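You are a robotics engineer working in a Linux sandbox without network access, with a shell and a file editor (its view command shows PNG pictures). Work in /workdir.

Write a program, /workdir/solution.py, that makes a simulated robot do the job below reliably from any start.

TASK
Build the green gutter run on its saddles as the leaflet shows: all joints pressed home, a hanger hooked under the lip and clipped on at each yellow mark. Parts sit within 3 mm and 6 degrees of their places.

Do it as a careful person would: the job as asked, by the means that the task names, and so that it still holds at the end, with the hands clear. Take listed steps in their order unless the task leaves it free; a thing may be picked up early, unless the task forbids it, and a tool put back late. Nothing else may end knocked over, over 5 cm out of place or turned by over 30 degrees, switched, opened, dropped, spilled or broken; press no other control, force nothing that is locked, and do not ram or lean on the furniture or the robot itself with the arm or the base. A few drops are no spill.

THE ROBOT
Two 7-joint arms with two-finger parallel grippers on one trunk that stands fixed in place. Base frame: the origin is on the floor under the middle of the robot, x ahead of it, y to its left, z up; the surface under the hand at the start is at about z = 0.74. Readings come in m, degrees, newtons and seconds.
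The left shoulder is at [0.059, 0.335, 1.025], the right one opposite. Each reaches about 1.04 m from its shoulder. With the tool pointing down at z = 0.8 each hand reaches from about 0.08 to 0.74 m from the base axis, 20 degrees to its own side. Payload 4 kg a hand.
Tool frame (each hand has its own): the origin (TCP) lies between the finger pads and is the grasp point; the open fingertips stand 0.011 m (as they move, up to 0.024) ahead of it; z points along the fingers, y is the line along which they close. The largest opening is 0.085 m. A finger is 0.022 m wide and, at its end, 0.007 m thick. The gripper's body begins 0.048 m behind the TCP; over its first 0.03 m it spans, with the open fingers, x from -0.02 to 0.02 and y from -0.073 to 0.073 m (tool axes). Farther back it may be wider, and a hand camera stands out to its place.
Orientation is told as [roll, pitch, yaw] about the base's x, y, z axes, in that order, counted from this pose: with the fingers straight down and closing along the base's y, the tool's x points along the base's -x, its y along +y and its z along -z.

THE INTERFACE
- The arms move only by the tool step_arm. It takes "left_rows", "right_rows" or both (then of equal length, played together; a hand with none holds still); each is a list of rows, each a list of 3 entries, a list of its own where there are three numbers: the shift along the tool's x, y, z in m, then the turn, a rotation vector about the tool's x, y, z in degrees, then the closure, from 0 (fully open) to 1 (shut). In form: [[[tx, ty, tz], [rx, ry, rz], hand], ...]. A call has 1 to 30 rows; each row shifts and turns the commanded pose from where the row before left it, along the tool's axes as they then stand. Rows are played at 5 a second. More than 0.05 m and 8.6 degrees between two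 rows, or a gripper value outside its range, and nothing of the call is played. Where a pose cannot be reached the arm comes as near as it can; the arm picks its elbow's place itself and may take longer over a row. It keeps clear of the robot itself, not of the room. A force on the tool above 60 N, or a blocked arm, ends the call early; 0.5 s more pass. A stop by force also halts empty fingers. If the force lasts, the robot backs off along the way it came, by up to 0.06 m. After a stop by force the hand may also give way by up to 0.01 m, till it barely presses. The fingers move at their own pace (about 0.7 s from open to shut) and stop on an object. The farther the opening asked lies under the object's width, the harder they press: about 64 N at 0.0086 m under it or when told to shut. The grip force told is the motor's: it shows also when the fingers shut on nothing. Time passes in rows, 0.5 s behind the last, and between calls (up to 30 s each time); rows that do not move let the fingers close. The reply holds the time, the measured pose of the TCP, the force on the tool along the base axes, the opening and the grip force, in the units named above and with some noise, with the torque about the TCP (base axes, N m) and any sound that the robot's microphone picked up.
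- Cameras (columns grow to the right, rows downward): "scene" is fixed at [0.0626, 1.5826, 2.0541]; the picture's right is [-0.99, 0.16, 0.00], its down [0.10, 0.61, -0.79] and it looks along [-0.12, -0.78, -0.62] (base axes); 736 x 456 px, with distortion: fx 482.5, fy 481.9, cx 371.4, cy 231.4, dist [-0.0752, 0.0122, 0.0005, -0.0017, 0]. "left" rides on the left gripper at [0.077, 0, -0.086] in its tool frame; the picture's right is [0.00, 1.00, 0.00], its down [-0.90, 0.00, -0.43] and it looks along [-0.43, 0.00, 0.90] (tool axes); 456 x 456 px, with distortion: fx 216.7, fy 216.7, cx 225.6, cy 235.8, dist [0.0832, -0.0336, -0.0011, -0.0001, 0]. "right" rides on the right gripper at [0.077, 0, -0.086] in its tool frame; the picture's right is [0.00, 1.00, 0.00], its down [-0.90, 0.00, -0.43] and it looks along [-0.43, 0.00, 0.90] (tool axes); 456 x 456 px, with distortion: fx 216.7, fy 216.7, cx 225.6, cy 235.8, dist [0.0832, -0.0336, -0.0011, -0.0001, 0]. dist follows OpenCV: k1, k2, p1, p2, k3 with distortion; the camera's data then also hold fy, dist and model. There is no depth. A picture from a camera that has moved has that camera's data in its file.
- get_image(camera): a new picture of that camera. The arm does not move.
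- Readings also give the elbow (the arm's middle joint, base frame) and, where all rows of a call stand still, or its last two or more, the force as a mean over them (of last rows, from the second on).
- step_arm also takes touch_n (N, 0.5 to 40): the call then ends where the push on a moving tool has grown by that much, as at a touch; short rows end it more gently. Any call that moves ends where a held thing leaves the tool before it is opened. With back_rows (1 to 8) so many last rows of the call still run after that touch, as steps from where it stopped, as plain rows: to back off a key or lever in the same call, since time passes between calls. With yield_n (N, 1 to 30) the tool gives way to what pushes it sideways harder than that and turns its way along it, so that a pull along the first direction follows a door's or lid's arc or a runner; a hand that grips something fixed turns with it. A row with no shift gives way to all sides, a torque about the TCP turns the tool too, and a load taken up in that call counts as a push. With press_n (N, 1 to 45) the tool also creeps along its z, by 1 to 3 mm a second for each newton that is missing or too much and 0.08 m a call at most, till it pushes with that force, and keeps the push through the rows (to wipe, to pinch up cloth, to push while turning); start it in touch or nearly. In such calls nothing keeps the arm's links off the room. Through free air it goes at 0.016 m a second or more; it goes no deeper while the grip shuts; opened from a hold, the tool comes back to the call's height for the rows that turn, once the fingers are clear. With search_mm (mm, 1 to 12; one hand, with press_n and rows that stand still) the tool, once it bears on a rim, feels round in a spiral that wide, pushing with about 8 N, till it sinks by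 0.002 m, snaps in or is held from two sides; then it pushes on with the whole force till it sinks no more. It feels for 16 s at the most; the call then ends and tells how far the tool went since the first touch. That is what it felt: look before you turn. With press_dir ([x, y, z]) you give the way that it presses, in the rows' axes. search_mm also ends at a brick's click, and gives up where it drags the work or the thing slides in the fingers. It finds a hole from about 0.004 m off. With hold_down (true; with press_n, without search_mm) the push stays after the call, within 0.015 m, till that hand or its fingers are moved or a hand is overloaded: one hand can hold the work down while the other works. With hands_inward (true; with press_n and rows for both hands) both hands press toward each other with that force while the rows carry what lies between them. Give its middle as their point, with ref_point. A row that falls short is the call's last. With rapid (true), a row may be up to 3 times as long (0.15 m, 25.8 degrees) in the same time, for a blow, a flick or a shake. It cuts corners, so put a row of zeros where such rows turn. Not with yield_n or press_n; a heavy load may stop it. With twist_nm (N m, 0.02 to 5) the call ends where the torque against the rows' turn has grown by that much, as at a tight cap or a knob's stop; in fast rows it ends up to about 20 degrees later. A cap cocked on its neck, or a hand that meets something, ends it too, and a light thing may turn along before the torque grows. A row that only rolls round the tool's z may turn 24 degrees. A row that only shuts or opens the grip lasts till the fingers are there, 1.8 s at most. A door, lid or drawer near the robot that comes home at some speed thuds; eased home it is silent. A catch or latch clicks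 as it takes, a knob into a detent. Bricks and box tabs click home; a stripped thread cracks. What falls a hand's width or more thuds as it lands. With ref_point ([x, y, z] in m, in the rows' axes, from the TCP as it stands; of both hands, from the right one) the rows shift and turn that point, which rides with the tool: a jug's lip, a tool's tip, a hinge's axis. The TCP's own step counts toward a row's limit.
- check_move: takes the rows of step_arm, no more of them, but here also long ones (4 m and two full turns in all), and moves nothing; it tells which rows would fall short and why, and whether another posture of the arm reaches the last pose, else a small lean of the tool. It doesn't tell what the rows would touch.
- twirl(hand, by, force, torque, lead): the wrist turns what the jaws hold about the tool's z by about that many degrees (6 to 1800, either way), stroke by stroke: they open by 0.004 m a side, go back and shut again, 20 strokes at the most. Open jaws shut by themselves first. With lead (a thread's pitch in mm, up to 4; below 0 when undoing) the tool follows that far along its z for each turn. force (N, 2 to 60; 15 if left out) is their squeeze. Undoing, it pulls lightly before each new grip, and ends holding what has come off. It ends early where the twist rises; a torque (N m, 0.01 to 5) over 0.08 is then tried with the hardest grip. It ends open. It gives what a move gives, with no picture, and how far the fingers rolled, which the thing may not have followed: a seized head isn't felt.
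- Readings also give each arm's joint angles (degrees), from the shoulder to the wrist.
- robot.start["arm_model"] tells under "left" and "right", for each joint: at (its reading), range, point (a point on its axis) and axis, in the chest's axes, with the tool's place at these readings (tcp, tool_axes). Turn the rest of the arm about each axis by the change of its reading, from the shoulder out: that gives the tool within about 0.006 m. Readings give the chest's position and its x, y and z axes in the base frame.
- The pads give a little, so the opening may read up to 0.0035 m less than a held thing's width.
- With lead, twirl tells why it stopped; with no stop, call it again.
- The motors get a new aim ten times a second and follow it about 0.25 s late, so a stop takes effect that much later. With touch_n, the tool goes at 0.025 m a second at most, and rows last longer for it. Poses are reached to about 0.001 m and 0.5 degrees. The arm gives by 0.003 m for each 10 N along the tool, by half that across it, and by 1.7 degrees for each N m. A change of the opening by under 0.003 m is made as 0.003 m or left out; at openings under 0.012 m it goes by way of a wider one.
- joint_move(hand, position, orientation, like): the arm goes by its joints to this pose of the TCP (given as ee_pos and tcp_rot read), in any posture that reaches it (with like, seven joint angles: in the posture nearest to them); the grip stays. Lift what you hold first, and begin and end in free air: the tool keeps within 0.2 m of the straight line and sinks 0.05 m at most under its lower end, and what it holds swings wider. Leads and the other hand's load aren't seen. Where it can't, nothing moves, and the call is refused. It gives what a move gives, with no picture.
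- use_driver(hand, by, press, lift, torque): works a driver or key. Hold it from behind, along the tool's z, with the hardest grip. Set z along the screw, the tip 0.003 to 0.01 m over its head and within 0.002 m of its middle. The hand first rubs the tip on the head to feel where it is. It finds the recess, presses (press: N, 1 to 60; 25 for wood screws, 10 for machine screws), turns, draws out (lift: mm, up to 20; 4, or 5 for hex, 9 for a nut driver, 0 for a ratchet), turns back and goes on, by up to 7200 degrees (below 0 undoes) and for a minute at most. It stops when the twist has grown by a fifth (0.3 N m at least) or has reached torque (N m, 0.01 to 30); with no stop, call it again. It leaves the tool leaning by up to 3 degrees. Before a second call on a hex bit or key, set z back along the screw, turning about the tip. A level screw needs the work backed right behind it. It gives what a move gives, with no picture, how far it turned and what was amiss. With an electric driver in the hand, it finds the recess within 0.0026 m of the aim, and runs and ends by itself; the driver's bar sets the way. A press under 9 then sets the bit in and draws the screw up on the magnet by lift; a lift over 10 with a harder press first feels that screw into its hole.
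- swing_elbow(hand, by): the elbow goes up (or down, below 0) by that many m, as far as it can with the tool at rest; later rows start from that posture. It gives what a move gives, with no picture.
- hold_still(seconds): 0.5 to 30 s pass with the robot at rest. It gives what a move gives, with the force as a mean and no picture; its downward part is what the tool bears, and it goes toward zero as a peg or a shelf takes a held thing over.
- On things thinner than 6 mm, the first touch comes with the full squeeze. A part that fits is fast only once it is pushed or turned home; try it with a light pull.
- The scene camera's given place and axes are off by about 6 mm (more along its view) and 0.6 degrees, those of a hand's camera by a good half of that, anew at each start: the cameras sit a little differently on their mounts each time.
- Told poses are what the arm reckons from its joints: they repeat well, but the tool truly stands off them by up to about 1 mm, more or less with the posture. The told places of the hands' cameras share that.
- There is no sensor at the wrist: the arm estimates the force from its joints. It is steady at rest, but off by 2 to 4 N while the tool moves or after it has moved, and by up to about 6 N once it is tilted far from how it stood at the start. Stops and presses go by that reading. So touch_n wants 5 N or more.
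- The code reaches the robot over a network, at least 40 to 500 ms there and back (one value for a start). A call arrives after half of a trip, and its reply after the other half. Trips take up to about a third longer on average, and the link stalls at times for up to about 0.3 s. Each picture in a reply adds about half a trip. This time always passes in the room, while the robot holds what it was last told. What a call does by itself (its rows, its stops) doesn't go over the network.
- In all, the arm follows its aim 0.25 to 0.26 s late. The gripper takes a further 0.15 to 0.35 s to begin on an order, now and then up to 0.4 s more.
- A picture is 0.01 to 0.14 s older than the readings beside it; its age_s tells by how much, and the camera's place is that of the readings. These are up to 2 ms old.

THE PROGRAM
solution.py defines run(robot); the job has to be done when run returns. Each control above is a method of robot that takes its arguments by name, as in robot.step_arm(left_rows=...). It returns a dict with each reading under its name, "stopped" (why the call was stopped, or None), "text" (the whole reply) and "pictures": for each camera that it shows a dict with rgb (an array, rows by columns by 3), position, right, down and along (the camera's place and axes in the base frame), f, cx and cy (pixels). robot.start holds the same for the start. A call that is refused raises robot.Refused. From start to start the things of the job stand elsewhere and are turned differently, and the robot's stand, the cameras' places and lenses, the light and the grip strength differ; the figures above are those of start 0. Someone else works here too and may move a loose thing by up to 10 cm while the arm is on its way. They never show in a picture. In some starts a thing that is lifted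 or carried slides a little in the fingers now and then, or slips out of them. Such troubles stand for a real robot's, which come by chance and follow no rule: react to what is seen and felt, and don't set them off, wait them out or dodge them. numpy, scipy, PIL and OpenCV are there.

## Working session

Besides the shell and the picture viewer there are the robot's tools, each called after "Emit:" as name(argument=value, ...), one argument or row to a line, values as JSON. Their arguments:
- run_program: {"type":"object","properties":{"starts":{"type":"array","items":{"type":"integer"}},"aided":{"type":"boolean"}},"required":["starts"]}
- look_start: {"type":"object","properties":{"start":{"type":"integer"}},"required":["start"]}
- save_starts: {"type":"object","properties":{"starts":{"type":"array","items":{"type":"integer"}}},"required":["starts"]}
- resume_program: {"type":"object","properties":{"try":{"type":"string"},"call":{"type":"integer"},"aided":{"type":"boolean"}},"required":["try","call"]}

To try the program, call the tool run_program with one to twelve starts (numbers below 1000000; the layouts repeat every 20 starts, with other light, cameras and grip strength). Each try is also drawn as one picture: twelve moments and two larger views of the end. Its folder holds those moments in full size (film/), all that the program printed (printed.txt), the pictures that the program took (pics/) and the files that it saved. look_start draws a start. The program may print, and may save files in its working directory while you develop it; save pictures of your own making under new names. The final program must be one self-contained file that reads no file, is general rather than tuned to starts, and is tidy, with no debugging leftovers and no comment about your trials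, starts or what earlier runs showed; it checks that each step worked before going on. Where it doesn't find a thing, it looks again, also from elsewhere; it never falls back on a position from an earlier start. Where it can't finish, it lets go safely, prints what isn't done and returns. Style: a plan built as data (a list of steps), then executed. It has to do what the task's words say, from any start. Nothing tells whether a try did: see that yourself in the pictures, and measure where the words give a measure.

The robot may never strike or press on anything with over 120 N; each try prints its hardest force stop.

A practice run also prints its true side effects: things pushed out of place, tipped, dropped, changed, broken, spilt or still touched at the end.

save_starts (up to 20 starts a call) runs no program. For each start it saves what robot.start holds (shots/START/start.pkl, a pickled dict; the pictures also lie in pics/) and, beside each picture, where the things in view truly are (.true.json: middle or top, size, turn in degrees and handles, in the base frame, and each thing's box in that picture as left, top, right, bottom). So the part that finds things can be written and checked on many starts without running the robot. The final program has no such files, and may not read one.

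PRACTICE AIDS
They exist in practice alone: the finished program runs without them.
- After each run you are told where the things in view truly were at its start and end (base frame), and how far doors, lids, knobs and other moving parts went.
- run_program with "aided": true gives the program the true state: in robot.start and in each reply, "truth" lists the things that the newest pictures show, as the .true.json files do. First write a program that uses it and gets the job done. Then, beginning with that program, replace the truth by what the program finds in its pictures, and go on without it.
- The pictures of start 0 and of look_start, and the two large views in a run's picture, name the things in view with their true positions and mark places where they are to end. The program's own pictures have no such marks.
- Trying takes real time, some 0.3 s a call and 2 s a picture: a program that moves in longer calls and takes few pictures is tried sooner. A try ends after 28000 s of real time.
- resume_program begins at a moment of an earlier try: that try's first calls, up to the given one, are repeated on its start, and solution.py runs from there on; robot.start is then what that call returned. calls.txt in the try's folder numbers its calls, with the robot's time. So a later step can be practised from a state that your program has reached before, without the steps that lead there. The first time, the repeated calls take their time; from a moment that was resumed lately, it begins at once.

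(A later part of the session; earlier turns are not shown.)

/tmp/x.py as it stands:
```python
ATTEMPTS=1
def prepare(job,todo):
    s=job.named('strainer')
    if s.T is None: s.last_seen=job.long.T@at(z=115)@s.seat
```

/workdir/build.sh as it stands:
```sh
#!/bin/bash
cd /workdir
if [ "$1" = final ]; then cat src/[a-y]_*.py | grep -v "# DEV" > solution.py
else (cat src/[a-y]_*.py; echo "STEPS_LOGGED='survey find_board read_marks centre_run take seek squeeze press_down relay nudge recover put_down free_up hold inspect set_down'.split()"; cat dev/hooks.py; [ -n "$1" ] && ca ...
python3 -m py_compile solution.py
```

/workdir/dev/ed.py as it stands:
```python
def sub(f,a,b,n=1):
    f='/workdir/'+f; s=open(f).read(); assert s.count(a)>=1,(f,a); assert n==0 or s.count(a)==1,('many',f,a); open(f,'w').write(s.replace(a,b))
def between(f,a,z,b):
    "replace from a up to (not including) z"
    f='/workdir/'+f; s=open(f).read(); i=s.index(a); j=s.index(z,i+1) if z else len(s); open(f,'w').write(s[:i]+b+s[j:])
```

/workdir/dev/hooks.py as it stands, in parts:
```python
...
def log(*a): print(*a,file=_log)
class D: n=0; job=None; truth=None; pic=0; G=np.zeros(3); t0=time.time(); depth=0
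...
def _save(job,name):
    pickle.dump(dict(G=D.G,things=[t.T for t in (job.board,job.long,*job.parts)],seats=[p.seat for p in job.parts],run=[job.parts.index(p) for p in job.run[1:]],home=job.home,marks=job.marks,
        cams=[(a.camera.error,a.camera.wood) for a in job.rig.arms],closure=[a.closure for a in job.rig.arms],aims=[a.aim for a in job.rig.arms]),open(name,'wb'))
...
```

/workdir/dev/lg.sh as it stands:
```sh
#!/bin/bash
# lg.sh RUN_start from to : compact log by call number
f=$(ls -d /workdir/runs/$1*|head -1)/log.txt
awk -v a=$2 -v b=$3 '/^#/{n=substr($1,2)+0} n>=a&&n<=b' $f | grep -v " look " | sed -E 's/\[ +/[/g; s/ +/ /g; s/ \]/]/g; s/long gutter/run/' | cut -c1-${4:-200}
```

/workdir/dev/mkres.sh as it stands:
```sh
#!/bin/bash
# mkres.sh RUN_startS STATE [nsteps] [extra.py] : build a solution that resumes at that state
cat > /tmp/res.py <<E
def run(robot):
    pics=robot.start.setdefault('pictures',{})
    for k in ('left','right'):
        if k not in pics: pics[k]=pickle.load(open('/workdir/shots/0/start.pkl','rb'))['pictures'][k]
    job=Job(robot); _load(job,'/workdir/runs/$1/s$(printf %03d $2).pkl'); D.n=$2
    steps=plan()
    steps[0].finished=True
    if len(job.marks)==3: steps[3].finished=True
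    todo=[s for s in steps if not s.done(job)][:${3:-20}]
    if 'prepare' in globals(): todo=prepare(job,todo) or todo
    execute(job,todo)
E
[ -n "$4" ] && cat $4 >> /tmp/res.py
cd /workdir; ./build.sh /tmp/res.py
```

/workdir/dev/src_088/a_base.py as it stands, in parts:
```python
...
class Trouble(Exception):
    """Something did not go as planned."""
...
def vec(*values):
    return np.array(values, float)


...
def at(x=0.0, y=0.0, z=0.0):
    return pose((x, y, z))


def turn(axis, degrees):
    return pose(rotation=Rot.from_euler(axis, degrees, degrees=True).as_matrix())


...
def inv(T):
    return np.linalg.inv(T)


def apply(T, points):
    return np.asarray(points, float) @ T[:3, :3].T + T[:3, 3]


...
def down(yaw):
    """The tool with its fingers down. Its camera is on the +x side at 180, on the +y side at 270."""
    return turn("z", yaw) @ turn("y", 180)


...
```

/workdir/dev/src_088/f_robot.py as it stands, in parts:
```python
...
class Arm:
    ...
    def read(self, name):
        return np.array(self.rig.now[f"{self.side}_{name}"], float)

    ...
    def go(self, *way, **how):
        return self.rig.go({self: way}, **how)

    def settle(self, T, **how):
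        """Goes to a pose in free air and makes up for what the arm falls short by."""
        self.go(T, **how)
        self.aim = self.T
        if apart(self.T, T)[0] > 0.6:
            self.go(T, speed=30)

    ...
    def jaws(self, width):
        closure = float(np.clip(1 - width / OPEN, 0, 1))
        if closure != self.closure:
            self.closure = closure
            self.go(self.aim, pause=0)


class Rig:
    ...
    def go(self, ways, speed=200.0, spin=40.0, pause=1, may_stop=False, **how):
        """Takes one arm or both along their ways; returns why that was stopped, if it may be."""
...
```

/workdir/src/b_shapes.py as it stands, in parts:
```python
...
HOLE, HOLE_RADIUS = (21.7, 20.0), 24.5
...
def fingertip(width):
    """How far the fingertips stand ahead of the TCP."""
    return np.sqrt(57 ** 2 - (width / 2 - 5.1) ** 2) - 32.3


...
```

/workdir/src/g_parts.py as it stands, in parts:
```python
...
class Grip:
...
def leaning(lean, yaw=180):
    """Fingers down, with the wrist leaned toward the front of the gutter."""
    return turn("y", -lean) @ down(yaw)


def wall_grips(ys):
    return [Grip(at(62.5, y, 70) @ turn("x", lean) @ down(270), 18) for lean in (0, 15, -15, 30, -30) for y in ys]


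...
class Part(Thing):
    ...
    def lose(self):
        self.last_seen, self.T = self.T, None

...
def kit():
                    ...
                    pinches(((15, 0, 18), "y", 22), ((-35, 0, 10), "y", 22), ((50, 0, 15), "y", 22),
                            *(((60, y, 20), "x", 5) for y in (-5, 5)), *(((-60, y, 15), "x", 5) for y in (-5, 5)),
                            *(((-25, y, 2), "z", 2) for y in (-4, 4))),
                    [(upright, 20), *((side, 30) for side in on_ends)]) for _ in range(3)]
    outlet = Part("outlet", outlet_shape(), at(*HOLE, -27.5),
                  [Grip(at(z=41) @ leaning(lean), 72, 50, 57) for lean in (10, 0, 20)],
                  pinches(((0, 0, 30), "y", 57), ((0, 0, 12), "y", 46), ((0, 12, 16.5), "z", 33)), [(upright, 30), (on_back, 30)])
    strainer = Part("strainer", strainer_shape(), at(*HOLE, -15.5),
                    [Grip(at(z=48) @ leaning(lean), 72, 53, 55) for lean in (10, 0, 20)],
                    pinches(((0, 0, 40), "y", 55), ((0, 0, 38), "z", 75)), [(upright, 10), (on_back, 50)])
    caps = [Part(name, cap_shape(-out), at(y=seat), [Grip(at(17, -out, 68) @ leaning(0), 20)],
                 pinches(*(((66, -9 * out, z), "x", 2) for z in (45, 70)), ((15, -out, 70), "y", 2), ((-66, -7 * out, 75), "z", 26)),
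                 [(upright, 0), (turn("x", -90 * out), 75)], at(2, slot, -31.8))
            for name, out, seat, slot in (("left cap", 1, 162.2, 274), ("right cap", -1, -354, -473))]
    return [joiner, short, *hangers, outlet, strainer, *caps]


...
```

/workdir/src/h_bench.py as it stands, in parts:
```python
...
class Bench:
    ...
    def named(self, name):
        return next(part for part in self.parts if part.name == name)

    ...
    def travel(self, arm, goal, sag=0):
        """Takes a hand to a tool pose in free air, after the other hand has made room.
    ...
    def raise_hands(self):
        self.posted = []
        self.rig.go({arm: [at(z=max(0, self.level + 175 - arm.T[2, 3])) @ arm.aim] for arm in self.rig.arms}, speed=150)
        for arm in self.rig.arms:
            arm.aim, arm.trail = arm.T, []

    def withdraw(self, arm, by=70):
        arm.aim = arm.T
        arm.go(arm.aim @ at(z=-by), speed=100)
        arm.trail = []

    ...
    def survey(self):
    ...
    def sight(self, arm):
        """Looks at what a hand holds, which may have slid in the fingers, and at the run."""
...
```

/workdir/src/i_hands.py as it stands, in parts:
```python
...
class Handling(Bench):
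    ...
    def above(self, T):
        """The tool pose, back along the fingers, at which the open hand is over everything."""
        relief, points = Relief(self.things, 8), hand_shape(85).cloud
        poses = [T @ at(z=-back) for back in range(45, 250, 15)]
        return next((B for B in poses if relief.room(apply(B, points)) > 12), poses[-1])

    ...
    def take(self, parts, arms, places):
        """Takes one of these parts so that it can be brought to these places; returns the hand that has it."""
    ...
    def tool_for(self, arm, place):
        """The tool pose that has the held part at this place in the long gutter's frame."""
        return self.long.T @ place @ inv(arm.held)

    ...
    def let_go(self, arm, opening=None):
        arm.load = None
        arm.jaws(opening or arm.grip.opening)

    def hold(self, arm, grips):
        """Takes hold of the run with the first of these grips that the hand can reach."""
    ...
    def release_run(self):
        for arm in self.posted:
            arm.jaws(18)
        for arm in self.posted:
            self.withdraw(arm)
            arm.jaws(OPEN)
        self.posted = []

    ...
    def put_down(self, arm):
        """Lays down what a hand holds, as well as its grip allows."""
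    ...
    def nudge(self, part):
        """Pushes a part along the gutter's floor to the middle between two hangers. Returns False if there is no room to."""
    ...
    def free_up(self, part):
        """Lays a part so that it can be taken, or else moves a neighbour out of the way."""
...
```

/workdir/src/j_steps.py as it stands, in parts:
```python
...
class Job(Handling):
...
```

```bash
cd /workdir && python3 - <<'E'
exec(open('dev/ed.py').read())
between('src/i_hands.py','    def nudge(self, part):','    def free_up(','''    def nudge(self, part):
        """Moves a part that lies in the gutter toward the middle between two hangers. Returns False if it lies elsewhere.

        The fingertips push it from behind, or where a hanger leaves no room for that, draw it along from above."""
        x, y, z = apply(inv(self.long.T), part.middle)
        if len(self.marks) < 3 or abs(x) > 60 or z < 0:
            return False
        gap = int(y > self.marks[1])
        goal, room, arm = np.mean(self.marks[gap:gap + 2]), np.diff(self.marks)[gap] / 2 - 32, self.left if gap else self.right
        side, far = np.sign(y - goal), abs(y - goal)
        start = min(far + 55, room)
        T = self.long.T @ at(np.clip(x, -5, 22), goal + side * start, 24 + fingertip(20)) @ down(270)
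        self.hold(arm.other, wall_grips((-310, -225) if gap else (70, 0)))
        arm.jaws(20)
        self.travel(arm, self.above(T))
        arm.settle(at(z=45) @ T, speed=80)
        press = {"press_n": 8} if arm.go(T, touch_n=6, may_stop=True) else {"touch_n": 14}
        arm.go(at(*(-side * max(far, start - 38) * self.long.T[:3, 1])) @ arm.aim, speed=20, may_stop=True, **press)
        self.withdraw(arm, 90)
        self.release_run()
        part.lose()
        return True

''')
E
sed -i 's/^ATTEMPTS=1/ATTEMPTS=1/' /tmp/x.py; dev/mkres.sh 088_start333 269 1 /tmp/x.py
```

```text
(no output)
```

Emit:
resume_program(
  try="088_start333",
  call=269,
  aided=true,
)

```text
start 333: the program ran to its end; ended at 1324 s after 309 calls; force stops 0; side effects: none; picture: runs/092_start333/film.png
truly, at the start (base frame, m): long green gutter middle [0.521, 0.1, 0.833], turned -90.0 degrees; hidden hanger middle [0.357, 0.09, 0.773], turned -90.0 degrees; hidden hanger middle [0.365, 0.031, 0.773], turned -104.0 degrees; hidden hanger middle [0.357, -0.06, 0.773], turned -90.0 degrees; wire leaf strainer middle [0.52, 0.439, 0.789], turned 147.0 degrees; green slip joiner middle [0.357, -0.156, 0.799], turned 0.0 degrees; short green gutter middle [0.357, -0.33, 0.797], turned 0.0 degrees; green left-hand end cap middle [0.522, 0.367, 0.8], turned -180.0 degrees; green right-hand end cap middle [0.522, -0.365, 0.8], turned 0.0 degrees; drop outlet middle [0.393, 0.153, 0.768], turned -84.0 degrees; gutter kit board middle [0.45, 0.0, 0.768], turned -90.0 degrees; clip middle [0.42, 0.09, 0.774], turned to -6.0 degrees (shut -6.0, open 25.0)
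truly, at the end (base frame, m): long green gutter middle [0.521, 0.1, 0.833], turned -90.0 degrees; hidden hanger middle [0.524, 0.214, 0.871], turned -90.0 degrees; hidden hanger middle [0.523, 0.024, 0.871], turned -90.0 degrees; hidden hanger middle [0.523, -0.165, 0.87], turned -90.0 degrees; wire leaf strainer middle [0.527, 0.162, 0.818], turned -164.0 degrees; green slip joiner middle [0.52, -0.061, 0.831], turned 0.0 degrees; short green gutter middle [0.52, -0.158, 0.833], turned 0.0 degrees; green left-hand end cap middle [0.522, 0.367, 0.8], turned 180.0 degrees; green right-hand end cap middle [0.521, -0.366, 0.8], turned 0.0 degrees; drop outlet middle [0.542, 0.12, 0.777], turned -90.0 degrees; clip middle [0.586, -0.165, 0.87], turned to -1.4 degrees (shut -6.0, open 25.0); gutter kit board middle [0.45, 0.0, 0.768], turned -90.0 degrees; gutter leaflet middle [0.849, 0.138, 0.873], turned -105.0 degrees; orange crew t-shirt middle [0.783, -0.303, 0.784], its own corners (two of the hem, then the upper outer ends) [[0.877, -0.295, 0.743], [0.773, -0.322, 0.742], [0.864, -0.174, 0.752], [0.852, -0.362, 0.741]], the middle of its top edge [0.673, -0.271, 0.744], 12% lying open
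truly, parts that move: clip turns from -6 (shut) to 25 (open) degrees: -6 at the start, -6 to -1.4 on the way, -1.4 at the end; clip turns from -6 (shut) to 25 (open) degrees: -3.6 at the start, -3.6 to -3.6 on the way, -3.6 at the end; clip turns from -6 (shut) to 25 (open) degrees: -1.4 at the start, -1.4 to -1.4 on the way, -1.4 at the end; clip turns from -6 (shut) to 25 (open) degrees: -3.9 at the start, -3.9 to -3.9 on the way, -3.9 at the end; clip turns from -6 (shut) to 25 (open) degrees: -3.9 at the start, -3.9 to -3.9 on the way, -3.9 at the end; clip turns from -6 (shut) to 25 (open) degrees: -3.9 at the start, -3.9 to -3.9 on the way, -3.9 at the end; clip turns from -6 (shut) to 25 (open) degrees: -1.4 at the start, -1.4 to -1.4 on the way, -1.4 at the end; clip turns from -6 (shut) to 25 (open) degrees: -3.9 at the start, -3.9 to -3.9 on the way, -3.9 at the end
set the strainer into the outlet: the strainer cannot be taken
not done: set the strainer into the outlet
```

```bash
cd /workdir && dev/lg.sh 092_start333 277 500 170 | grep -v "fit .* run\|board" | grep "^---\|best\|^!!!\|fit\|follow\|stopped\|can_" | sed -E 's/\[0\.[0-9]+, [^]]*\]//' | cut -c1-150 | head -70
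```

```text
 best 0.47 n266  strainer [2.8 62.4 1.] [-0. 0. -121.2] err[-2.2 2.4 -29.] y175.0 t94
 best 0.56 n381  strainer [1.5 62.4 33.3] [176.9 -5.5 118.6] moved[-1.3 0.1 32.3] err[-3.5 2.4 3.3] y175
--- take [] real 35
--- free_up ['strainer'] real 35
--- relay ['strainer'] real 35
--- nudge ['strainer'] real 38
--- hold ['right'] real 38
#288 [545] L[7.9 84.3 76.7][0.1 -0.1 269.5] F[-3 0 2] w20.1 d28.9 stopped in row 2 (left hand): the force on the tool changed by as much as was asked;
--- inspect [] real 108
--- seek ['strainer'] real 119
 best 0.43 n275  strainer [0.4 55.1 1.] [-0. -0. 95.1] err[-4.6 -4.9 -29.] y174.0 t94
 best 0.56 n382  strainer [0.6 65.8 16.] [142.1 -40.8 130.5] moved[0.1 10.7 14.9] err[-4.4 5.8 -14.] y17
--- free_up ['strainer'] real 153
--- relay ['strainer'] real 153
--- nudge ['strainer'] real 155
--- hold ['right'] real 155
#318 [626] L[6. 84. 77.][-0.3 -0.2 269.7] F[-1 0 3] w20.5 d29.3 stopped in row 2 (left hand): the force on the tool changed by as much as was asked; t
--- inspect [] real 220
--- seek ['strainer'] real 230
 best 0.44 n207  strainer [-0.5 48.2 1.] [-0. -0. 69.4] err[-5.5 -11.8 -29.] y177.0 t94
 best 0.53 n383  strainer [2. 60.5 32.2] [-179.8 -0.1 60.3] moved[2.5 12.3 31.1] err[-3. 0.5 2.2] y177.0 t9
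--- free_up ['strainer'] real 264
--- relay ['strainer'] real 264
--- nudge ['strainer'] real 268
--- hold ['right'] real 268
#348 [710] L[2.5 83.6 77.7][-0.2 -0.3 269.9] F[-3 2 2] w20.1 d29.9 stopped in row 2 (left hand): the force on the tool changed by as much as was asked
--- inspect [] real 329
--- seek ['strainer'] real 339
 best 0.46 n276  strainer [6.3 66.3 1.] [0. 0. -45.5] err[2.3 6.3 -29.] y180.0 t94
 best 0.52 n312  strainer [5.2 61.3 24.2] [179.3 -4.5 47.4] moved[-1. -4.9 23.1] err[1.2 1.3 -5.8] y180.0 
--- free_up ['strainer'] real 371
--- relay ['strainer'] real 371
--- nudge ['strainer'] real 374
--- hold ['right'] real 374
#378 [790] L[6.8 82.9 77.][-0. 0. 269.5] F[-2 0 1] w20.1 d29.2 stopped in row 2 (left hand): the force on the tool changed by as much as was asked; th
--- inspect [] real 434
--- seek ['strainer'] real 444
 best 0.43 n188  strainer [4.3 47.5 1.] [-0. 0. -65.4] err[-2.7 -12.5 -29.] y178.0 t95
 best 0.56 n384  strainer [5.6 61.9 30.7] [-179.7 -4.7 67.1] moved[1.2 14.4 29.7] err[-1.4 1.9 0.7] y178.
--- free_up ['strainer'] real 476
--- relay ['strainer'] real 476
--- nudge ['strainer'] real 480
--- hold ['right'] real 480
#408 [872] L[5.6 82.6 77.6][0. 0.1 269.7] F[-2 0 1] w19.5 d29.8 stopped in row 2 (left hand): the force on the tool changed by as much as was asked; t
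--- inspect [] real 540
--- seek ['strainer'] real 549
 best 0.39 n278  strainer [4.9 56.8 1.] [-0. -0. 92.3] err[-2.1 -3.2 -29.] y175.0 t94
 best 0.56 n384  strainer [6.4 61.7 30.7] [176.3 -4.1 107.6] moved[1.5 4.9 29.6] err[-0.6 1.7 0.7] y175.0
--- free_up ['strainer'] real 582
--- relay ['strainer'] real 582
--- nudge ['strainer'] real 584
--- hold ['right'] real 584
#437 [953] L[9.1 82.3 77.8][-0.3 0. 269.6] F[-2 1 1] w20.1 d30.0 stopped in row 2 (left hand): the force on the tool changed by as much as was asked; 
--- inspect [] real 645
--- seek ['strainer'] real 656
 best 0.47 n272  strainer [5.3 70.3 1.] [0. -0. 114.4] err[0.3 3.3 -29.] y177.0 t83
 best 0.58 n342  strainer [3. 66.1 30.3] [176.9 -6.8 40.] moved[-2.3 -4.1 29.3] err[-2. -0.9 0.3] y177.0 t
--- free_up ['strainer'] real 688
--- relay ['strainer'] real 688
--- nudge ['strainer'] real 691
--- hold ['right'] real 691
#467 [1033] L[2.7 83.5 80.][-0. -0.2 269.9] F[-1 1 2] w20.1 d32.3 stopped in row 2 (left hand): the force on the tool changed by as much as was asked;
--- inspect [] real 759
--- seek ['strainer'] real 768
 best 0.48 n271  strainer [1.1 53. 1.] [0. -0. -65.1] err[-2.9 -8. -29.] y180.0 t83
 best 0.59 n368  strainer [3.6 62.7 34.4] [167.3 13.9 -136.7] moved[2.5 9.7 33.4] err[-0.4 1.7 4.4] y180
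--- free_up ['strainer'] real 803
--- relay ['strainer'] real 803
--- nudge ['strainer'] real 805
--- hold ['right'] real 805
```

```bash
cd /workdir && ls runs | tail -3 && dev/lg.sh 092_start333 285 293 170 | cut -c1-170; dev/lg.sh 092_start333 436 440 170| cut -c1-170; grep -n "def nudge" -A24 src/i_hands.py | head -5
```

```text
090_start333
091_start333
092_start333
#285 [541] L[7.2 84. 123.5][0.1 0.2 270.] F[-2 1 0] w20.1 d0.7 
#286 [542] L[7.4 84.8 92.7][0.1 -0.2 270.] F[-2 0 1] w20.1 d0.7 
#287 [544] L[7.4 83.7 92.9][0.1 -0.2 269.5] F[-2 0 1] w20.1 d0.5 
#288 [545] L[7.9 84.3 76.7][0.1 -0.1 269.5] F[-3 0 2] w20.1 d28.9 stopped in row 2 (left hand): the force on the tool changed by as much as was asked; the c 
#289 [548] L[8.2 47.7 82.3][0.1 -0.1 269.6] F[-3 4 10] w20.8 d5.7 
#290 [550] L[6.5 46.1 167.4][-0. 0. 269.6] F[-3 1 0] w20.1 d5.3 
#291 [552] R[63.6 -309.6 68.9][-0.2 0. 269.7] F[0 0 0] w18.0 d0.8 
#292 [553] R[63.5 -308.9 139.2][-0.2 0. 269.7] F[0 0 -1] w18.0 d0.6 
#293 [555] R[63.5 -309. 138.9][-0.2 0. 269.7] F[0 -1 -1] w85.3 d0.4 
--- inspect [] real 108
#436 [951] L[9.2 82. 92.8][-0.3 -0.1 269.6] F[-1 -1 1] w20.1 d0.5 
#437 [953] L[9.1 82.3 77.8][-0.3 0. 269.6] F[-2 1 1] w20.1 d30.0 stopped in row 2 (left hand): the force on the tool changed by as much as was asked; the c 
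#438 [956] L[9.2 44.2 81.8][0.3 0.2 269.8] F[-4 3 11] w20.8 d4.3 
#439 [958] L[8.5 42.3 167.5][0. 0.3 269.7] F[-1 1 0] w20.1 d4.6 
#440 [959] R[63.1 -311.2 69.1][-0.1 0. 269.7] F[-3 0 0] w18.0 d1.2 
280:    def nudge(self, part):
281-        """Moves a part that lies in the gutter toward the middle between two hangers. Returns False if it lies elsewhere.
282-
283-        The fingertips push it from behind, or where a hanger leaves no room for that, draw it along from above."""
284-        x, y, z = apply(inv(self.long.T), part.middle)
```

```bash
cd /workdir && python3 - <<'E'
exec(open('dev/ed.py').read())
between('src/i_hands.py','''        side, far = np.sign(y - goal)''','''        self.withdraw(arm, 90)
        self.release_run()''','''        side = np.sign(y - goal)
        start = vec(np.clip(x, -5, 22), goal + side * min(abs(y - goal) + 55, room), 0)
        T = self.long.T @ at(*start) @ at(z=24 + fingertip(20)) @ down(270)
        self.hold(arm.other, wall_grips((-310, -225) if gap else (70, 0)))
        arm.jaws(20)
        self.travel(arm, self.above(T))
        arm.settle(at(z=45) @ T, speed=80)
        on_top = arm.go(T, touch_n=6, may_stop=True)
        way = self.long.T[:3, :3] @ (vec(HOLE[0], goal + side * (-5 if on_top else 38), 0) - start)
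        arm.go(at(*way) @ arm.aim, speed=20, may_stop=True, **({"press_n": 8} if on_top else {"touch_n": 14}))
''')
E
cat >> /tmp/x.py <<'E'
_n=Handling.nudge
def nudge(self,part):
    D.k=getattr(D,'k',0)+1
    if D.k>5: raise Trouble('enough')
    return _n(self,part)
Job.nudge=nudge
E
dev/mkres.sh 088_start333 269 1 /tmp/x.py
```

```text
(no output)
```

Emit:
resume_program(
  try="088_start333",
  call=269,
  aided=true,
)

```text
start 333: the program ran to its end; ended at 955 s after 163 calls; force stops 0; side effects: none; picture: runs/093_start333/film.png
truly, at the start (base frame, m): long green gutter middle [0.521, 0.1, 0.833], turned -90.0 degrees; hidden hanger middle [0.357, 0.09, 0.773], turned -90.0 degrees; hidden hanger middle [0.365, 0.031, 0.773], turned -104.0 degrees; hidden hanger middle [0.357, -0.06, 0.773], turned -90.0 degrees; wire leaf strainer middle [0.52, 0.439, 0.789], turned 147.0 degrees; green slip joiner middle [0.357, -0.156, 0.799], turned 0.0 degrees; short green gutter middle [0.357, -0.33, 0.797], turned 0.0 degrees; green left-hand end cap middle [0.522, 0.367, 0.8], turned -180.0 degrees; green right-hand end cap middle [0.522, -0.365, 0.8], turned 0.0 degrees; drop outlet middle [0.393, 0.153, 0.768], turned -84.0 degrees; gutter kit board middle [0.45, 0.0, 0.768], turned -90.0 degrees; clip middle [0.42, 0.09, 0.774], turned to -6.0 degrees (shut -6.0, open 25.0)
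truly, at the end (base frame, m): long green gutter middle [0.521, 0.102, 0.833], turned -90.0 degrees; hidden hanger middle [0.524, 0.217, 0.871], turned -90.0 degrees; hidden hanger middle [0.524, 0.026, 0.871], turned -90.0 degrees; hidden hanger middle [0.523, -0.162, 0.87], turned -90.0 degrees; wire leaf strainer middle [0.524, 0.156, 0.819], turned 160.0 degrees; green slip joiner middle [0.521, -0.059, 0.831], turned 0.0 degrees; short green gutter middle [0.52, -0.155, 0.833], turned 0.0 degrees; green left-hand end cap middle [0.522, 0.367, 0.8], turned 180.0 degrees; green right-hand end cap middle [0.522, -0.366, 0.8], turned 0.0 degrees; drop outlet middle [0.543, 0.122, 0.777], turned -90.0 degrees; clip middle [0.587, -0.162, 0.87], turned to -1.4 degrees (shut -6.0, open 25.0); gutter kit board middle [0.45, 0.0, 0.768], turned -90.0 degrees; gutter leaflet middle [0.849, 0.138, 0.873], turned -105.0 degrees; orange crew t-shirt middle [0.783, -0.303, 0.784], its own corners (two of the hem, then the upper outer ends) [[0.877, -0.295, 0.743], [0.773, -0.322, 0.742], [0.864, -0.174, 0.752], [0.852, -0.362, 0.741]], the middle of its top edge [0.673, -0.271, 0.744], 12% lying open
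truly, parts that move: clip turns from -6 (shut) to 25 (open) degrees: -6 at the start, -6 to -1.4 on the way, -1.4 at the end; clip turns from -6 (shut) to 25 (open) degrees: -3.6 at the start, -3.6 to -3.6 on the way, -3.6 at the end; clip turns from -6 (shut) to 25 (open) degrees: -1.4 at the start, -1.4 to -1.4 on the way, -1.4 at the end; clip turns from -6 (shut) to 25 (open) degrees: -3.9 at the start, -3.9 to -3.9 on the way, -3.9 at the end; clip turns from -6 (shut) to 25 (open) degrees: -1.4 at the start, -1.4 to -1.4 on the way, -1.4 at the end; clip turns from -6 (shut) to 25 (open) degrees: -3.9 at the start, -3.9 to -3.9 on the way, -3.9 at the end; clip turns from -6 (shut) to 25 (open) degrees: -3.9 at the start, -3.9 to -3.9 on the way, -3.9 at the end; clip turns from -6 (shut) to 25 (open) degrees: -3.9 at the start, -3.9 to -3.9 on the way, -3.9 at the end
set the strainer into the outlet: enough
not done: set the strainer into the outlet
```

```bash
cd /workdir && dev/lg.sh 093_start333 277 600 250 | grep -v "fit .* run\|board" | grep "^--- [rs][e]\|best\|^!!!\|fit\|follow\|stopped\|can_" | sed -E 's/\[0\.[0-9]+, [^]]*\]//; s/moved\[[^]]*\]//' | cut -c1-130 | head -50
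```

```text
 best 0.47 n269  strainer [3.1 63.5 1.] [0. -0. -130.5] err[-1.9 3.5 -29.] y175.0 t94
 best 0.55 n358  strainer [5.8 62.2 32.9] [-174.5 -6.5 79.6]  err[0.8 2.2 2.9] y175.0 t94
--- relay ['strainer'] real 33
#288 [549] L[7.1 84.7 76.8][0.2 -0.1 269.8] F[-3 1 2] w20.1 d29.0 stopped in row 2 (left hand): the force on the tool changed by a
--- seek ['strainer'] real 118
 best 0.37 n290 [0.37] strainer [21.1 24.8 1.] [-0. -0. -68.] err[-2.9 -9.2 -30.] y-143.0 t52
 best 0.52 n378  strainer [19.9 38.5 27.5] [-155.3 -11.5 -139.7]  err[-4.1 4.5 -3.5] y-143.0 t52
--- relay ['strainer'] real 155
#319 [640] L[24.1 83.7 67.4][-0.2 -0.1 269.6] F[-2 0 1] w20.5 d19.6 stopped in row 2 (left hand): the force on the tool changed by
#321 [646] L[23.3 15.9 135.8][-0.5 0.1 269.6] F[-2 0 -1] w21.1 d54.9 stopped in row 3 (left hand): the held thing left the tool; t
--- seek ['strainer'] real 243
 best 0.44 n264  strainer [35.8 59.9 1.] [-0. 0. 64.3] err[0.8 3.9 -30.] y145.0 t98
 best 0.53 n335  strainer [33.4 49.5 27.1] [-155.1 0.3 -169.4]  err[-1.6 -6.5 -3.9] y145.0 t98
--- relay ['strainer'] real 278
#350 [727] L[24.5 83.6 79.][-0.1 -0.1 269.6] F[-2 0 2] w20.1 d31.2 stopped in row 2 (left hand): the force on the tool changed by 
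--- seek ['strainer'] real 360
 best 0.44 n259 [0.44] strainer [17.5 25.9 1.] [-0. -0. 65.3] err[-2.5 -7.1 -29.] y-135.0 t63
 best 0.51 n336  strainer [26. 32.4 5.2] [-20. 3.5 36.8]  err[6. -0.6 -24.8] y-135.0 t63
--- relay ['strainer'] real 389
#380 [808] L[17.7 84.4 56.][-0. -0.1 269.7] F[-2 0 0] w20.5 d8.2 stopped in row 2 (left hand): the force on the tool changed by as
--- seek ['strainer'] real 469
 best 0.43 n161  strainer [40.8 -25.1 1.] [0. 0. -43.] err[6.8 -5.1 -41.] y-109.0 t6
 best 0.74 n362  strainer [33.1 -20.6 41.5] [4.8 3.7 -25.5]  err[-0.9 -0.6 -0.5] y-109.0 t6
--- relay ['strainer'] real 501
#411 [895] L[25.5 -47.1 99.][-0.7 -0.4 269.6] F[-1 0 4] w19.2 d51.5 stopped in row 1 (left hand): the force on the tool changed by
--- seek ['strainer'] real 577
 best 0.46 n280  strainer [0.8 58.7 1.] [0. -0. -115.6] err[-3.2 2.7 -30.] y160.0 t96
 best 0.55 n367  strainer [1.4 55.5 29.6] [99. -54.5 146.9]  err[-2.6 -0.5 -1.4] y160.0 t96
--- relay ['strainer'] real 608
!!! free_up Trouble enough
!!! take Trouble enough
!!! put_strainer Trouble enough
```

```bash
cd /workdir && python3 - <<'E'
exec(open('dev/ed.py').read())
sub('src/i_hands.py','''        side = np.sign(y - goal)
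        start = vec(np.clip(x, -5, 22), goal + side * min(abs(y - goal) + 55, room), 0)
''','''        side, on_top = np.sign(y - goal), abs(y - goal) + 38 > room
        start = vec(np.clip(x, -5, 22), goal + side * min(abs(y - goal) + 55, room), 0)
''')
sub('src/i_hands.py','''        on_top = arm.go(T, touch_n=6, may_stop=True)
''','''        on_top &= bool(arm.go(T, touch_n=6, may_stop=True))
''')
sub('src/g_parts.py','[Grip(at(z=48) @ leaning(lean), 72, 53, 55) for lean in (10, 0, 20)]','[Grip(at(z=z) @ leaning(lean), 72, 53, 55) for z in (48, 60) for lean in (10, 0, 20)]')
E
dev/mkres.sh 088_start333 269 1 /tmp/x.py
```

```text
(no output)
```

Emit:
resume_program(
  try="088_start333",
  call=269,
  aided=true,
)

```text
start 333: the program ran to its end; ended at 794 s after 125 calls; force stops 0; side effects: none; picture: runs/094_start333/film.png
truly, at the start (base frame, m): long green gutter middle [0.521, 0.1, 0.833], turned -90.0 degrees; hidden hanger middle [0.357, 0.09, 0.773], turned -90.0 degrees; hidden hanger middle [0.365, 0.031, 0.773], turned -104.0 degrees; hidden hanger middle [0.357, -0.06, 0.773], turned -90.0 degrees; wire leaf strainer middle [0.52, 0.439, 0.789], turned 147.0 degrees; green slip joiner middle [0.357, -0.156, 0.799], turned 0.0 degrees; short green gutter middle [0.357, -0.33, 0.797], turned 0.0 degrees; green left-hand end cap middle [0.522, 0.367, 0.8], turned -180.0 degrees; green right-hand end cap middle [0.522, -0.365, 0.8], turned 0.0 degrees; drop outlet middle [0.393, 0.153, 0.768], turned -84.0 degrees; gutter kit board middle [0.45, 0.0, 0.768], turned -90.0 degrees; clip middle [0.42, 0.09, 0.774], turned to -6.0 degrees (shut -6.0, open 25.0)
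truly, at the end (base frame, m): long green gutter middle [0.522, 0.096, 0.833], turned -90.0 degrees; hidden hanger middle [0.525, 0.211, 0.871], turned -90.0 degrees; hidden hanger middle [0.524, 0.02, 0.871], turned -90.0 degrees; hidden hanger middle [0.523, -0.168, 0.87], turned -90.0 degrees; wire leaf strainer middle [0.543, 0.117, 0.81], turned -107.0 degrees; green slip joiner middle [0.521, -0.065, 0.831], turned 0.0 degrees; short green gutter middle [0.521, -0.161, 0.833], turned 0.0 degrees; green left-hand end cap middle [0.522, 0.367, 0.8], turned 180.0 degrees; green right-hand end cap middle [0.522, -0.366, 0.8], turned 0.0 degrees; drop outlet middle [0.544, 0.116, 0.777], turned -90.0 degrees; clip middle [0.589, 0.211, 0.872], turned to -3.9 degrees (shut -6.0, open 25.0); clip middle [0.588, 0.02, 0.872], turned to -3.9 degrees (shut -6.0, open 25.0); clip middle [0.587, -0.168, 0.87], turned to -1.4 degrees (shut -6.0, open 25.0); gutter kit board middle [0.45, 0.0, 0.768], turned -90.0 degrees; gutter leaflet middle [0.849, 0.138, 0.873], turned -105.0 degrees; orange crew t-shirt middle [0.783, -0.303, 0.784], its own corners (two of the hem, then the upper outer ends) [[0.877, -0.295, 0.743], [0.773, -0.322, 0.742], [0.864, -0.174, 0.752], [0.852, -0.362, 0.741]], the middle of its top edge [0.673, -0.271, 0.744], 12% lying open
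truly, parts that move: clip turns from -6 (shut) to 25 (open) degrees: -6 at the start, -6 to -1.4 on the way, -1.4 at the end; clip turns from -6 (shut) to 25 (open) degrees: -3.6 at the start, -3.6 to -3.6 on the way, -3.6 at the end; clip turns from -6 (shut) to 25 (open) degrees: -1.4 at the start, -1.4 to -1.4 on the way, -1.4 at the end; clip turns from -6 (shut) to 25 (open) degrees: -3.9 at the start, -3.9 to -3.9 on the way, -3.9 at the end; clip turns from -6 (shut) to 25 (open) degrees: -3.9 at the start, -3.9 to -3.9 on the way, -3.9 at the end; clip turns from -6 (shut) to 25 (open) degrees: -1.4 at the start, -1.4 to -1.4 on the way, -1.4 at the end; clip turns from -6 (shut) to 25 (open) degrees: -3.9 at the start, -3.9 to -3.9 on the way, -3.9 at the end; clip turns from -6 (shut) to 25 (open) degrees: -3.9 at the start, -3.9 to -3.9 on the way, -3.9 at the end
the gutter run is built
```

```bash
cd /workdir && cat > dev/st.sh <<'E'
#!/bin/bash
# st.sh RUN_start from : searches, fits of loose parts and stops
/workdir/dev/lg.sh $1 $2 9999 250 | grep -v "fit .* run\|board" | grep "^--- \(relay\|nudge\|set_down\|recover\)\|best\|^!!!\|fit\|follow\|stopped\|can_\|FORCED" | sed -E 's/\[0\.[0-9]+(, [^]]*)?\]//; s/moved\[[^]]*\]//; s/ n[0-9]+//; s/ real [0-9]+//' | cut -c1-${3:-125}
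E
chmod +x dev/st.sh; dev/st.sh 094_start333 277 | head -50
```

```text
 best 0.45  strainer [4.1 63.9 1.] [-0. -0. -130.3] err[-0.9 3.9 -29.] y175.0 t94
 best 0.54  strainer [4.2 62.7 33.] [171. -1.9 118.3]  err[-0.8 2.7 3.] y175.0 t94
--- relay ['strainer']
#287 [545] L[7.3 84.5 76.8][-0. -0.3 269.8] F[-2 0 2] w20.1 d29.1 stopped in row 2 (left hand): the force on the tool changed
 best 0.44  strainer [25.3 25.3 1.] [-0. -0. -156.6] err[2.3 -8.7 -30.] y-142.0 t47
 best 0.55  strainer [22.9 26.8 18.] [163.4 -9.3 -15.2]  err[-0.1 -7.2 -13.] y-142.0 t47
--- relay ['strainer']
#318 [626] L[22.1 83.5 63.5][-0. -0.5 269.8] F[-4 1 0] w20.5 d15.7 stopped in row 2 (left hand): the force on the tool change
#319 [628] L[23.1 70.1 66.7][0.6 0.1 269.6] F[-3 1 1] w20.5 d12.1 stopped in row 8 (left hand): the force on the tool changed
 best 0.45  strainer [21.8 15.5 1.] [0. -0. -57.5] err[-1.2 -12.5 -30.] y-141.0 t45
 best 0.56  strainer [21.2 26.1 29.4] [-4.9 -45.2 -81.3]  err[-1.8 -1.9 -1.6] y-141.0 t45
--- relay ['strainer']
#347 [703] L[21.9 76.9 63.3][0.1 -0.1 269.6] F[-3 0 1] w20.1 d15.6 stopped in row 2 (left hand): the force on the tool change
 best 0.51  strainer [22.8 13. 1.] [-0. 0. -113.] err[-1.2 -4. -21.] y-116.0 t0
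 best 0.79  strainer [24.1 15.8 21.6] [0. -0.1 62.9]  err[0.1 -1.2 -0.4] y-116.0 t0
 fit 0.70 strainer [24.6 16.2 22.1] [-0. -0.5 -8.6]  err[0.6 -0.8 0.1] y-116.0 t0
 follow 0.72 [-0.1 -0.2 -0.2] strainer [23.1 14.6 135.9] [0.1 -0.1 -0.3] err[0.1 -0.4 -0.1] y-107.0 t0
 follow 0.77 [0.3 -0. -0.] strainer [22.8 14.8 91.1] [0.2 -0.1 -0.3] err[-0.2 -0.2 0.1] y-107.0 t0
 follow 0.77 [0. 0. 0.] strainer [23.5 15.5 92.2] [-0.2 -0.2 -0.2] err[-0.5 -0.5 0.2] y-107.0 t0
 follow 0.89 [0.1 0. -0.] strainer [23.9 15.3 49.5] [0.2 0.2 -0.5] err[-0.1 -0.7 -0.5] y-107.0 t0
 fit 0.74 strainer [22.8 16.6 19.9] [-0.4 -1.4 -0.5]  err[-0.2 -0.4 -2.1] y-107.0 t0
```

```bash
cd /workdir && cat > /tmp/d.py <<'E'
def run(robot):
    job=Job(robot); job.survey()
    rng=np.random.default_rng(int(abs(robot.start['pictures']['scene']['position'][0])*1e6)%9973)
    s=job.named('strainer'); s.grips.reverse(); arm=job.take([s],job.rig.arms,[s.seat]); s.grips.reverse()
    place=at(-140,rng.uniform(200,230),-15)@turn('z',rng.uniform(-80,80))@turn('y',rng.choice([-30,45]))
    log('FORCED',place[:3,3])
    job.travel(arm,job.tool_for(arm,place)); job.let_go(arm,80); job.withdraw(arm,70); s.lose(); job.raise_hands()
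    _save(job,f's{D.n:03d}.pkl')
    arm=job.take([s],job.rig.arms,[s.seat]); job.travel(arm,job.tool_for(arm,at(z=115)@s.seat)); job.sight(arm); job.put_down(arm)
E
./build.sh /tmp/d.py
```

```text
(no output)
```

Emit:
run_program(
  starts=[343,347,348,344],
  aided=true,
)

```text
start 343: the program ran to its end; ended at 326 s after 122 calls; force stops 0; side effects: none; picture: runs/095_start343/film.png
truly, at the start (base frame, m): long green gutter middle [0.62, 0.05, 0.833], turned -90.0 degrees; hidden hanger middle [0.457, 0.04, 0.773], turned -90.0 degrees; hidden hanger middle [0.457, -0.035, 0.773], turned -90.0 degrees; hidden hanger middle [0.457, -0.11, 0.773], turned -90.0 degrees; wire leaf strainer middle [0.598, 0.399, 0.789], turned 30.0 degrees; green slip joiner middle [0.457, -0.206, 0.799], turned 0.0 degrees; short green gutter middle [0.457, -0.38, 0.797], turned 0.0 degrees; green left-hand end cap middle [0.622, 0.318, 0.8], turned -180.0 degrees; green right-hand end cap middle [0.622, -0.415, 0.8], turned 0.0 degrees; drop outlet middle [0.506, 0.128, 0.768], turned 105.0 degrees; gutter kit board middle [0.55, -0.05, 0.768], turned -90.0 degrees
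truly, at the end (base frame, m): long green gutter middle [0.62, 0.05, 0.833], turned -90.0 degrees; hidden hanger middle [0.457, 0.04, 0.773], turned -90.0 degrees; hidden hanger middle [0.457, -0.035, 0.773], turned -90.0 degrees; hidden hanger middle [0.457, -0.11, 0.773], turned -90.0 degrees; wire leaf strainer middle [0.457, 0.245, 0.789], turned -105.0 degrees; green slip joiner middle [0.457, -0.206, 0.799], turned 0.0 degrees; short green gutter middle [0.457, -0.38, 0.797], turned 0.0 degrees; green left-hand end cap middle [0.622, 0.318, 0.8], turned -180.0 degrees; green right-hand end cap middle [0.622, -0.415, 0.8], turned 0.0 degrees; drop outlet middle [0.506, 0.128, 0.768], turned 105.0 degrees; clip middle [0.52, -0.11, 0.774], turned to -6.0 degrees (shut -6.0, open 25.0); clip middle [0.52, -0.035, 0.774], turned to -6.0 degrees (shut -6.0, open 25.0); gutter kit board middle [0.55, -0.05, 0.768], turned -90.0 degrees; orange crew t-shirt middle [0.883, -0.352, 0.784], its own corners (two of the hem, then the upper outer ends) [[0.977, -0.344, 0.743], [0.873, -0.371, 0.742], [0.964, -0.223, 0.752], [0.952, -0.412, 0.741]], the middle of its top edge [0.773, -0.32, 0.744], 12% lying open
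truly, parts that move: clip turns from -6 (shut) to 25 (open) degrees: -6 at the start, -6 to -6 on the way, -6 at the end; clip turns from -6 (shut) to 25 (open) degrees: -6 at the start, -6 to -6 on the way, -6 at the end; clip turns from -6 (shut) to 25 (open) degrees: -6 at the start, -6 to -6 on the way, -6 at the end

start 347: the program crashed; ended at 110 s after 43 calls; force stops 0; side effects: run strainer is still touched; picture: runs/095_start347/film.png
truly, at the start (base frame, m): long green gutter middle [0.52, 0.25, 0.833], turned -90.0 degrees; hidden hanger middle [0.357, 0.24, 0.773], turned -90.0 degrees; hidden hanger middle [0.357, 0.165, 0.773], turned -90.0 degrees; hidden hanger middle [0.357, 0.09, 0.773], turned -90.0 degrees; wire leaf strainer middle [0.346, 0.547, 0.789], turned 92.0 degrees; green slip joiner middle [0.357, -0.006, 0.799], turned 0.0 degrees; short green gutter middle [0.357, -0.18, 0.797], turned 0.0 degrees; green left-hand end cap middle [0.522, 0.518, 0.8], turned -180.0 degrees; green right-hand end cap middle [0.522, -0.215, 0.8], turned 0.0 degrees; drop outlet middle [0.354, 0.314, 0.768], turned 157.0 degrees; clip middle [0.42, 0.24, 0.774], turned to -6.0 degrees (shut -6.0, open 25.0); clip middle [0.42, 0.09, 0.774], turned to -6.0 degrees (shut -6.0, open 25.0); clip middle [0.42, 0.165, 0.774], turned to -6.0 degrees (shut -6.0, open 25.0); gutter kit board middle [0.45, 0.15, 0.768], turned -90.0 degrees
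truly, at the end (base frame, m): long green gutter middle [0.52, 0.25, 0.833], turned -90.0 degrees; hidden hanger middle [0.357, 0.24, 0.773], turned -90.0 degrees; hidden hanger middle [0.357, 0.165, 0.773], turned -90.0 degrees; hidden hanger middle [0.357, 0.09, 0.773], turned -90.0 degrees; wire leaf strainer middle [0.359, 0.498, 1.041], turned 79.0 degrees; green slip joiner middle [0.357, -0.006, 0.799], turned 0.0 degrees; short green gutter middle [0.357, -0.18, 0.797], turned 0.0 degrees; green left-hand end cap middle [0.522, 0.518, 0.8], turned -180.0 degrees; green right-hand end cap middle [0.522, -0.215, 0.8], turned 0.0 degrees; drop outlet middle [0.354, 0.314, 0.768], turned 157.0 degrees; clip middle [0.42, 0.09, 0.774], turned to -6.0 degrees (shut -6.0, open 25.0); gutter kit board middle [0.45, 0.15, 0.768], turned -90.0 degrees; clip middle [0.42, 0.165, 0.774], turned to -6.0 degrees (shut -6.0, open 25.0); orange crew t-shirt middle [0.783, -0.152, 0.784], its own corners (two of the hem, then the upper outer ends) [[0.877, -0.144, 0.743], [0.773, -0.171, 0.742], [0.864, -0.023, 0.752], [0.852, -0.212, 0.741]], the middle of its top edge [0.673, -0.12, 0.744], 12% lying open
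truly, parts that move: clip turns from -6 (shut) to 25 (open) degrees: -6 at the start, -6 to -6 on the way, -6 at the end; clip turns from -6 (shut) to 25 (open) degrees: -6 at the start, -6 to -6 on the way, -6 at the end; clip turns from -6 (shut) to 25 (open) degrees: -6 at the start, -6 to -6 on the way, -6 at the end; clip turns from -6 (shut) to 25 (open) degrees: -6 at the start, -6 to -6 on the way, -6 at the end
Traceback (most recent call last):
  File "solution.py", line 2236, in run
    job.travel(arm,job.tool_for(arm,place)); job.let_go(arm,80); job.withdraw(arm,70); s.lose(); job.raise_hands()
    ~~~~~~~~~~^^^^^^^^^^^^^^^^^^^^^^^^^^^^^
  File "solution.py", line 1164, in travel
    self.unwind(arm)
    ~~~~~~~~~~~^^^^^
  File "solution.py", line 1185, in unwind
    raise Trouble(f"the {arm.side} arm finds no way to its working posture")
<run_path>.Trouble: the left arm finds no way to its working posture

start 348: the program ran to its end; ended at 353 s after 127 calls; force stops 0; side effects: none; picture: runs/095_start348/film.png
truly, at the start (base frame, m): long green gutter middle [0.62, 0.05, 0.833], turned -90.0 degrees; hidden hanger middle [0.457, 0.04, 0.773], turned -90.0 degrees; hidden hanger middle [0.457, -0.035, 0.773], turned -90.0 degrees; hidden hanger middle [0.457, -0.11, 0.773], turned -90.0 degrees; wire leaf strainer middle [0.407, 0.221, 0.789], turned 11.0 degrees; green slip joiner middle [0.457, -0.206, 0.799], turned 0.0 degrees; short green gutter middle [0.457, -0.38, 0.797], turned 0.0 degrees; green left-hand end cap middle [0.622, 0.318, 0.8], turned -180.0 degrees; green right-hand end cap middle [0.622, -0.415, 0.8], turned 0.0 degrees; drop outlet middle [0.414, 0.117, 0.768], turned -32.0 degrees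; gutter kit board middle [0.55, -0.05, 0.768], turned -90.0 degrees
truly, at the end (base frame, m): long green gutter middle [0.62, 0.05, 0.833], turned -90.0 degrees; hidden hanger middle [0.457, 0.04, 0.773], turned -90.0 degrees; hidden hanger middle [0.457, -0.035, 0.773], turned -90.0 degrees; hidden hanger middle [0.457, -0.11, 0.773], turned -90.0 degrees; wire leaf strainer middle [0.456, 0.229, 0.789], turned 3.0 degrees; green slip joiner middle [0.457, -0.206, 0.799], turned 0.0 degrees; short green gutter middle [0.457, -0.38, 0.797], turned 0.0 degrees; green left-hand end cap middle [0.622, 0.318, 0.8], turned -180.0 degrees; green right-hand end cap middle [0.622, -0.415, 0.8], turned 0.0 degrees; drop outlet middle [0.414, 0.117, 0.768], turned -32.0 degrees; clip middle [0.52, -0.11, 0.774], turned to -6.0 degrees (shut -6.0, open 25.0); clip middle [0.52, -0.035, 0.774], turned to -6.0 degrees (shut -6.0, open 25.0); gutter kit board middle [0.55, -0.05, 0.768], turned -90.0 degrees; orange crew t-shirt middle [0.883, -0.352, 0.784], its own corners (two of the hem, then the upper outer ends) [[0.977, -0.344, 0.743], [0.873, -0.371, 0.742], [0.964, -0.223, 0.752], [0.952, -0.412, 0.741]], the middle of its top edge [0.773, -0.32, 0.744], 12% lying open
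truly, parts that move: clip turns from -6 (shut) to 25 (open) degrees: -6 at the start, -6 to -6 on the way, -6 at the end; clip turns from -6 (shut) to 25 (open) degrees: -6 at the start, -6 to -6 on the way, -6 at the end; clip turns from -6 (shut) to 25 (open) degrees: -6 at the start, -6 to -6 on the way, -6 at the end

start 344: the program crashed; ended at 167 s after 59 calls; force stops 0; side effects: run strainer on the floor; picture: runs/095_start344/film.png
truly, at the start (base frame, m): long green gutter middle [0.621, 0.1, 0.833], turned -90.0 degrees; hidden hanger middle [0.457, 0.09, 0.773], turned -90.0 degrees; hidden hanger middle [0.457, 0.015, 0.773], turned -90.0 degrees; hidden hanger middle [0.457, -0.06, 0.773], turned -90.0 degrees; wire leaf strainer middle [0.628, 0.438, 0.789], turned 115.0 degrees; green slip joiner middle [0.457, -0.156, 0.799], turned 0.0 degrees; short green gutter middle [0.457, -0.33, 0.797], turned 0.0 degrees; green left-hand end cap middle [0.622, 0.367, 0.8], turned -180.0 degrees; green right-hand end cap middle [0.622, -0.365, 0.8], turned 0.0 degrees; drop outlet middle [0.481, 0.173, 0.768], turned 11.0 degrees; gutter kit board middle [0.55, 0.0, 0.768], turned -90.0 degrees
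truly, at the end (base frame, m): long green gutter middle [0.621, 0.1, 0.833], turned -90.0 degrees; hidden hanger middle [0.457, 0.09, 0.773], turned -90.0 degrees; hidden hanger middle [0.457, 0.015, 0.773], turned -90.0 degrees; hidden hanger middle [0.457, -0.06, 0.773], turned -90.0 degrees; wire leaf strainer middle [0.484, 0.439, 0.78], turned -84.0 degrees; green slip joiner middle [0.457, -0.156, 0.799], turned 0.0 degrees; short green gutter middle [0.457, -0.33, 0.797], turned 0.0 degrees; green left-hand end cap middle [0.622, 0.367, 0.8], turned -180.0 degrees; green right-hand end cap middle [0.622, -0.365, 0.8], turned 0.0 degrees; drop outlet middle [0.481, 0.173, 0.768], turned 11.0 degrees; clip middle [0.52, -0.06, 0.774], turned to -6.0 degrees (shut -6.0, open 25.0); gutter kit board middle [0.55, 0.0, 0.768], turned -90.0 degrees; orange crew t-shirt middle [0.883, -0.303, 0.784], its own corners (two of the hem, then the upper outer ends) [[0.977, -0.295, 0.743], [0.873, -0.322, 0.742], [0.964, -0.174, 0.752], [0.952, -0.362, 0.741]], the middle of its top edge [0.773, -0.271, 0.744], 12% lying open
truly, parts that move: clip turns from -6 (shut) to 25 (open) degrees: -6 at the start, -6 to -6 on the way, -6 at the end; clip turns from -6 (shut) to 25 (open) degrees: -6 at the start, -6 to -6 on the way, -6 at the end; clip turns from -6 (shut) to 25 (open) degrees: -6 at the start, -6 to -6 on the way, -6 at the end; clip turns from -6 (shut) to 25 (open) degrees: -6 at the start, -6 to -6 on the way, -6 at the end
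Traceback (most recent call last):
  File "solution.py", line 2238, in run
    arm=job.take([s],job.rig.arms,[s.seat]); job.travel(arm,job.tool_for(arm,at(z=115)@s.seat)); job.sight(arm); job.put_down(arm)
  File "solution.py", line 2196, in g
    try: r=f(self,*a,**k)
           ~^^^^^^^^^^^^^
  File "solution.py", line 1512, in take
    self.free_up(parts[0])
    ~~~~~~~~~~~~^^^^^^^^^^
  File "solution.py", line 2196, in g
    try: r=f(self,*a,**k)
           ~^^^^^^^^^^^^^
  File "solution.py", line 1687, in free_up
    if self.relay(other) or self.nudge(other):
       ~~~~~~~~~~^^^^^^^
  File "solution.py", line 2196, in g
    try: r=f(self,*a,**k)
           ~^^^^^^^^^^^^^
  File "solution.py", line 1653, in relay
    self.set_down(arm, landing @ inv(grip.tool) @ inv(arm.held))
    ~~~~~~~~~~~~~^^^^^^^^^^^^^^^^^^^^^^^^^^^^^^^^^^^^^^^^^^^^^^^
  File "solution.py", line 2196, in g
    try: r=f(self,*a,**k)
           ~^^^^^^^^^^^^^
  File "solution.py", line 1610, in set_down
    self.travel(arm, at(z=55) @ T, sag=35)
    ~~~~~~~~~~~^^^^^^^^^^^^^^^^^^^^^^^^^^^
  File "solution.py", line 1166, in travel
    arm.go(*self.way(arm, goal, sag), speed=150 if arm.load else 220)
    ~~~~~~^^^^^^^^^^^^^^^^^^^^^^^^^^^^^^^^^^^^^^^^^^^^^^^^^^^^^^^^^^^
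  File "solution.py", line 907, in go
    return self.rig.go({self: way}, **how)
           ~~~~~~~~~~~^^^^^^^^^^^^^^^^^^^^
  File "solution.py", line 978, in go
    raise arm.lose()
<run_path>.Trouble: the strainer has slipped out of the hand
```

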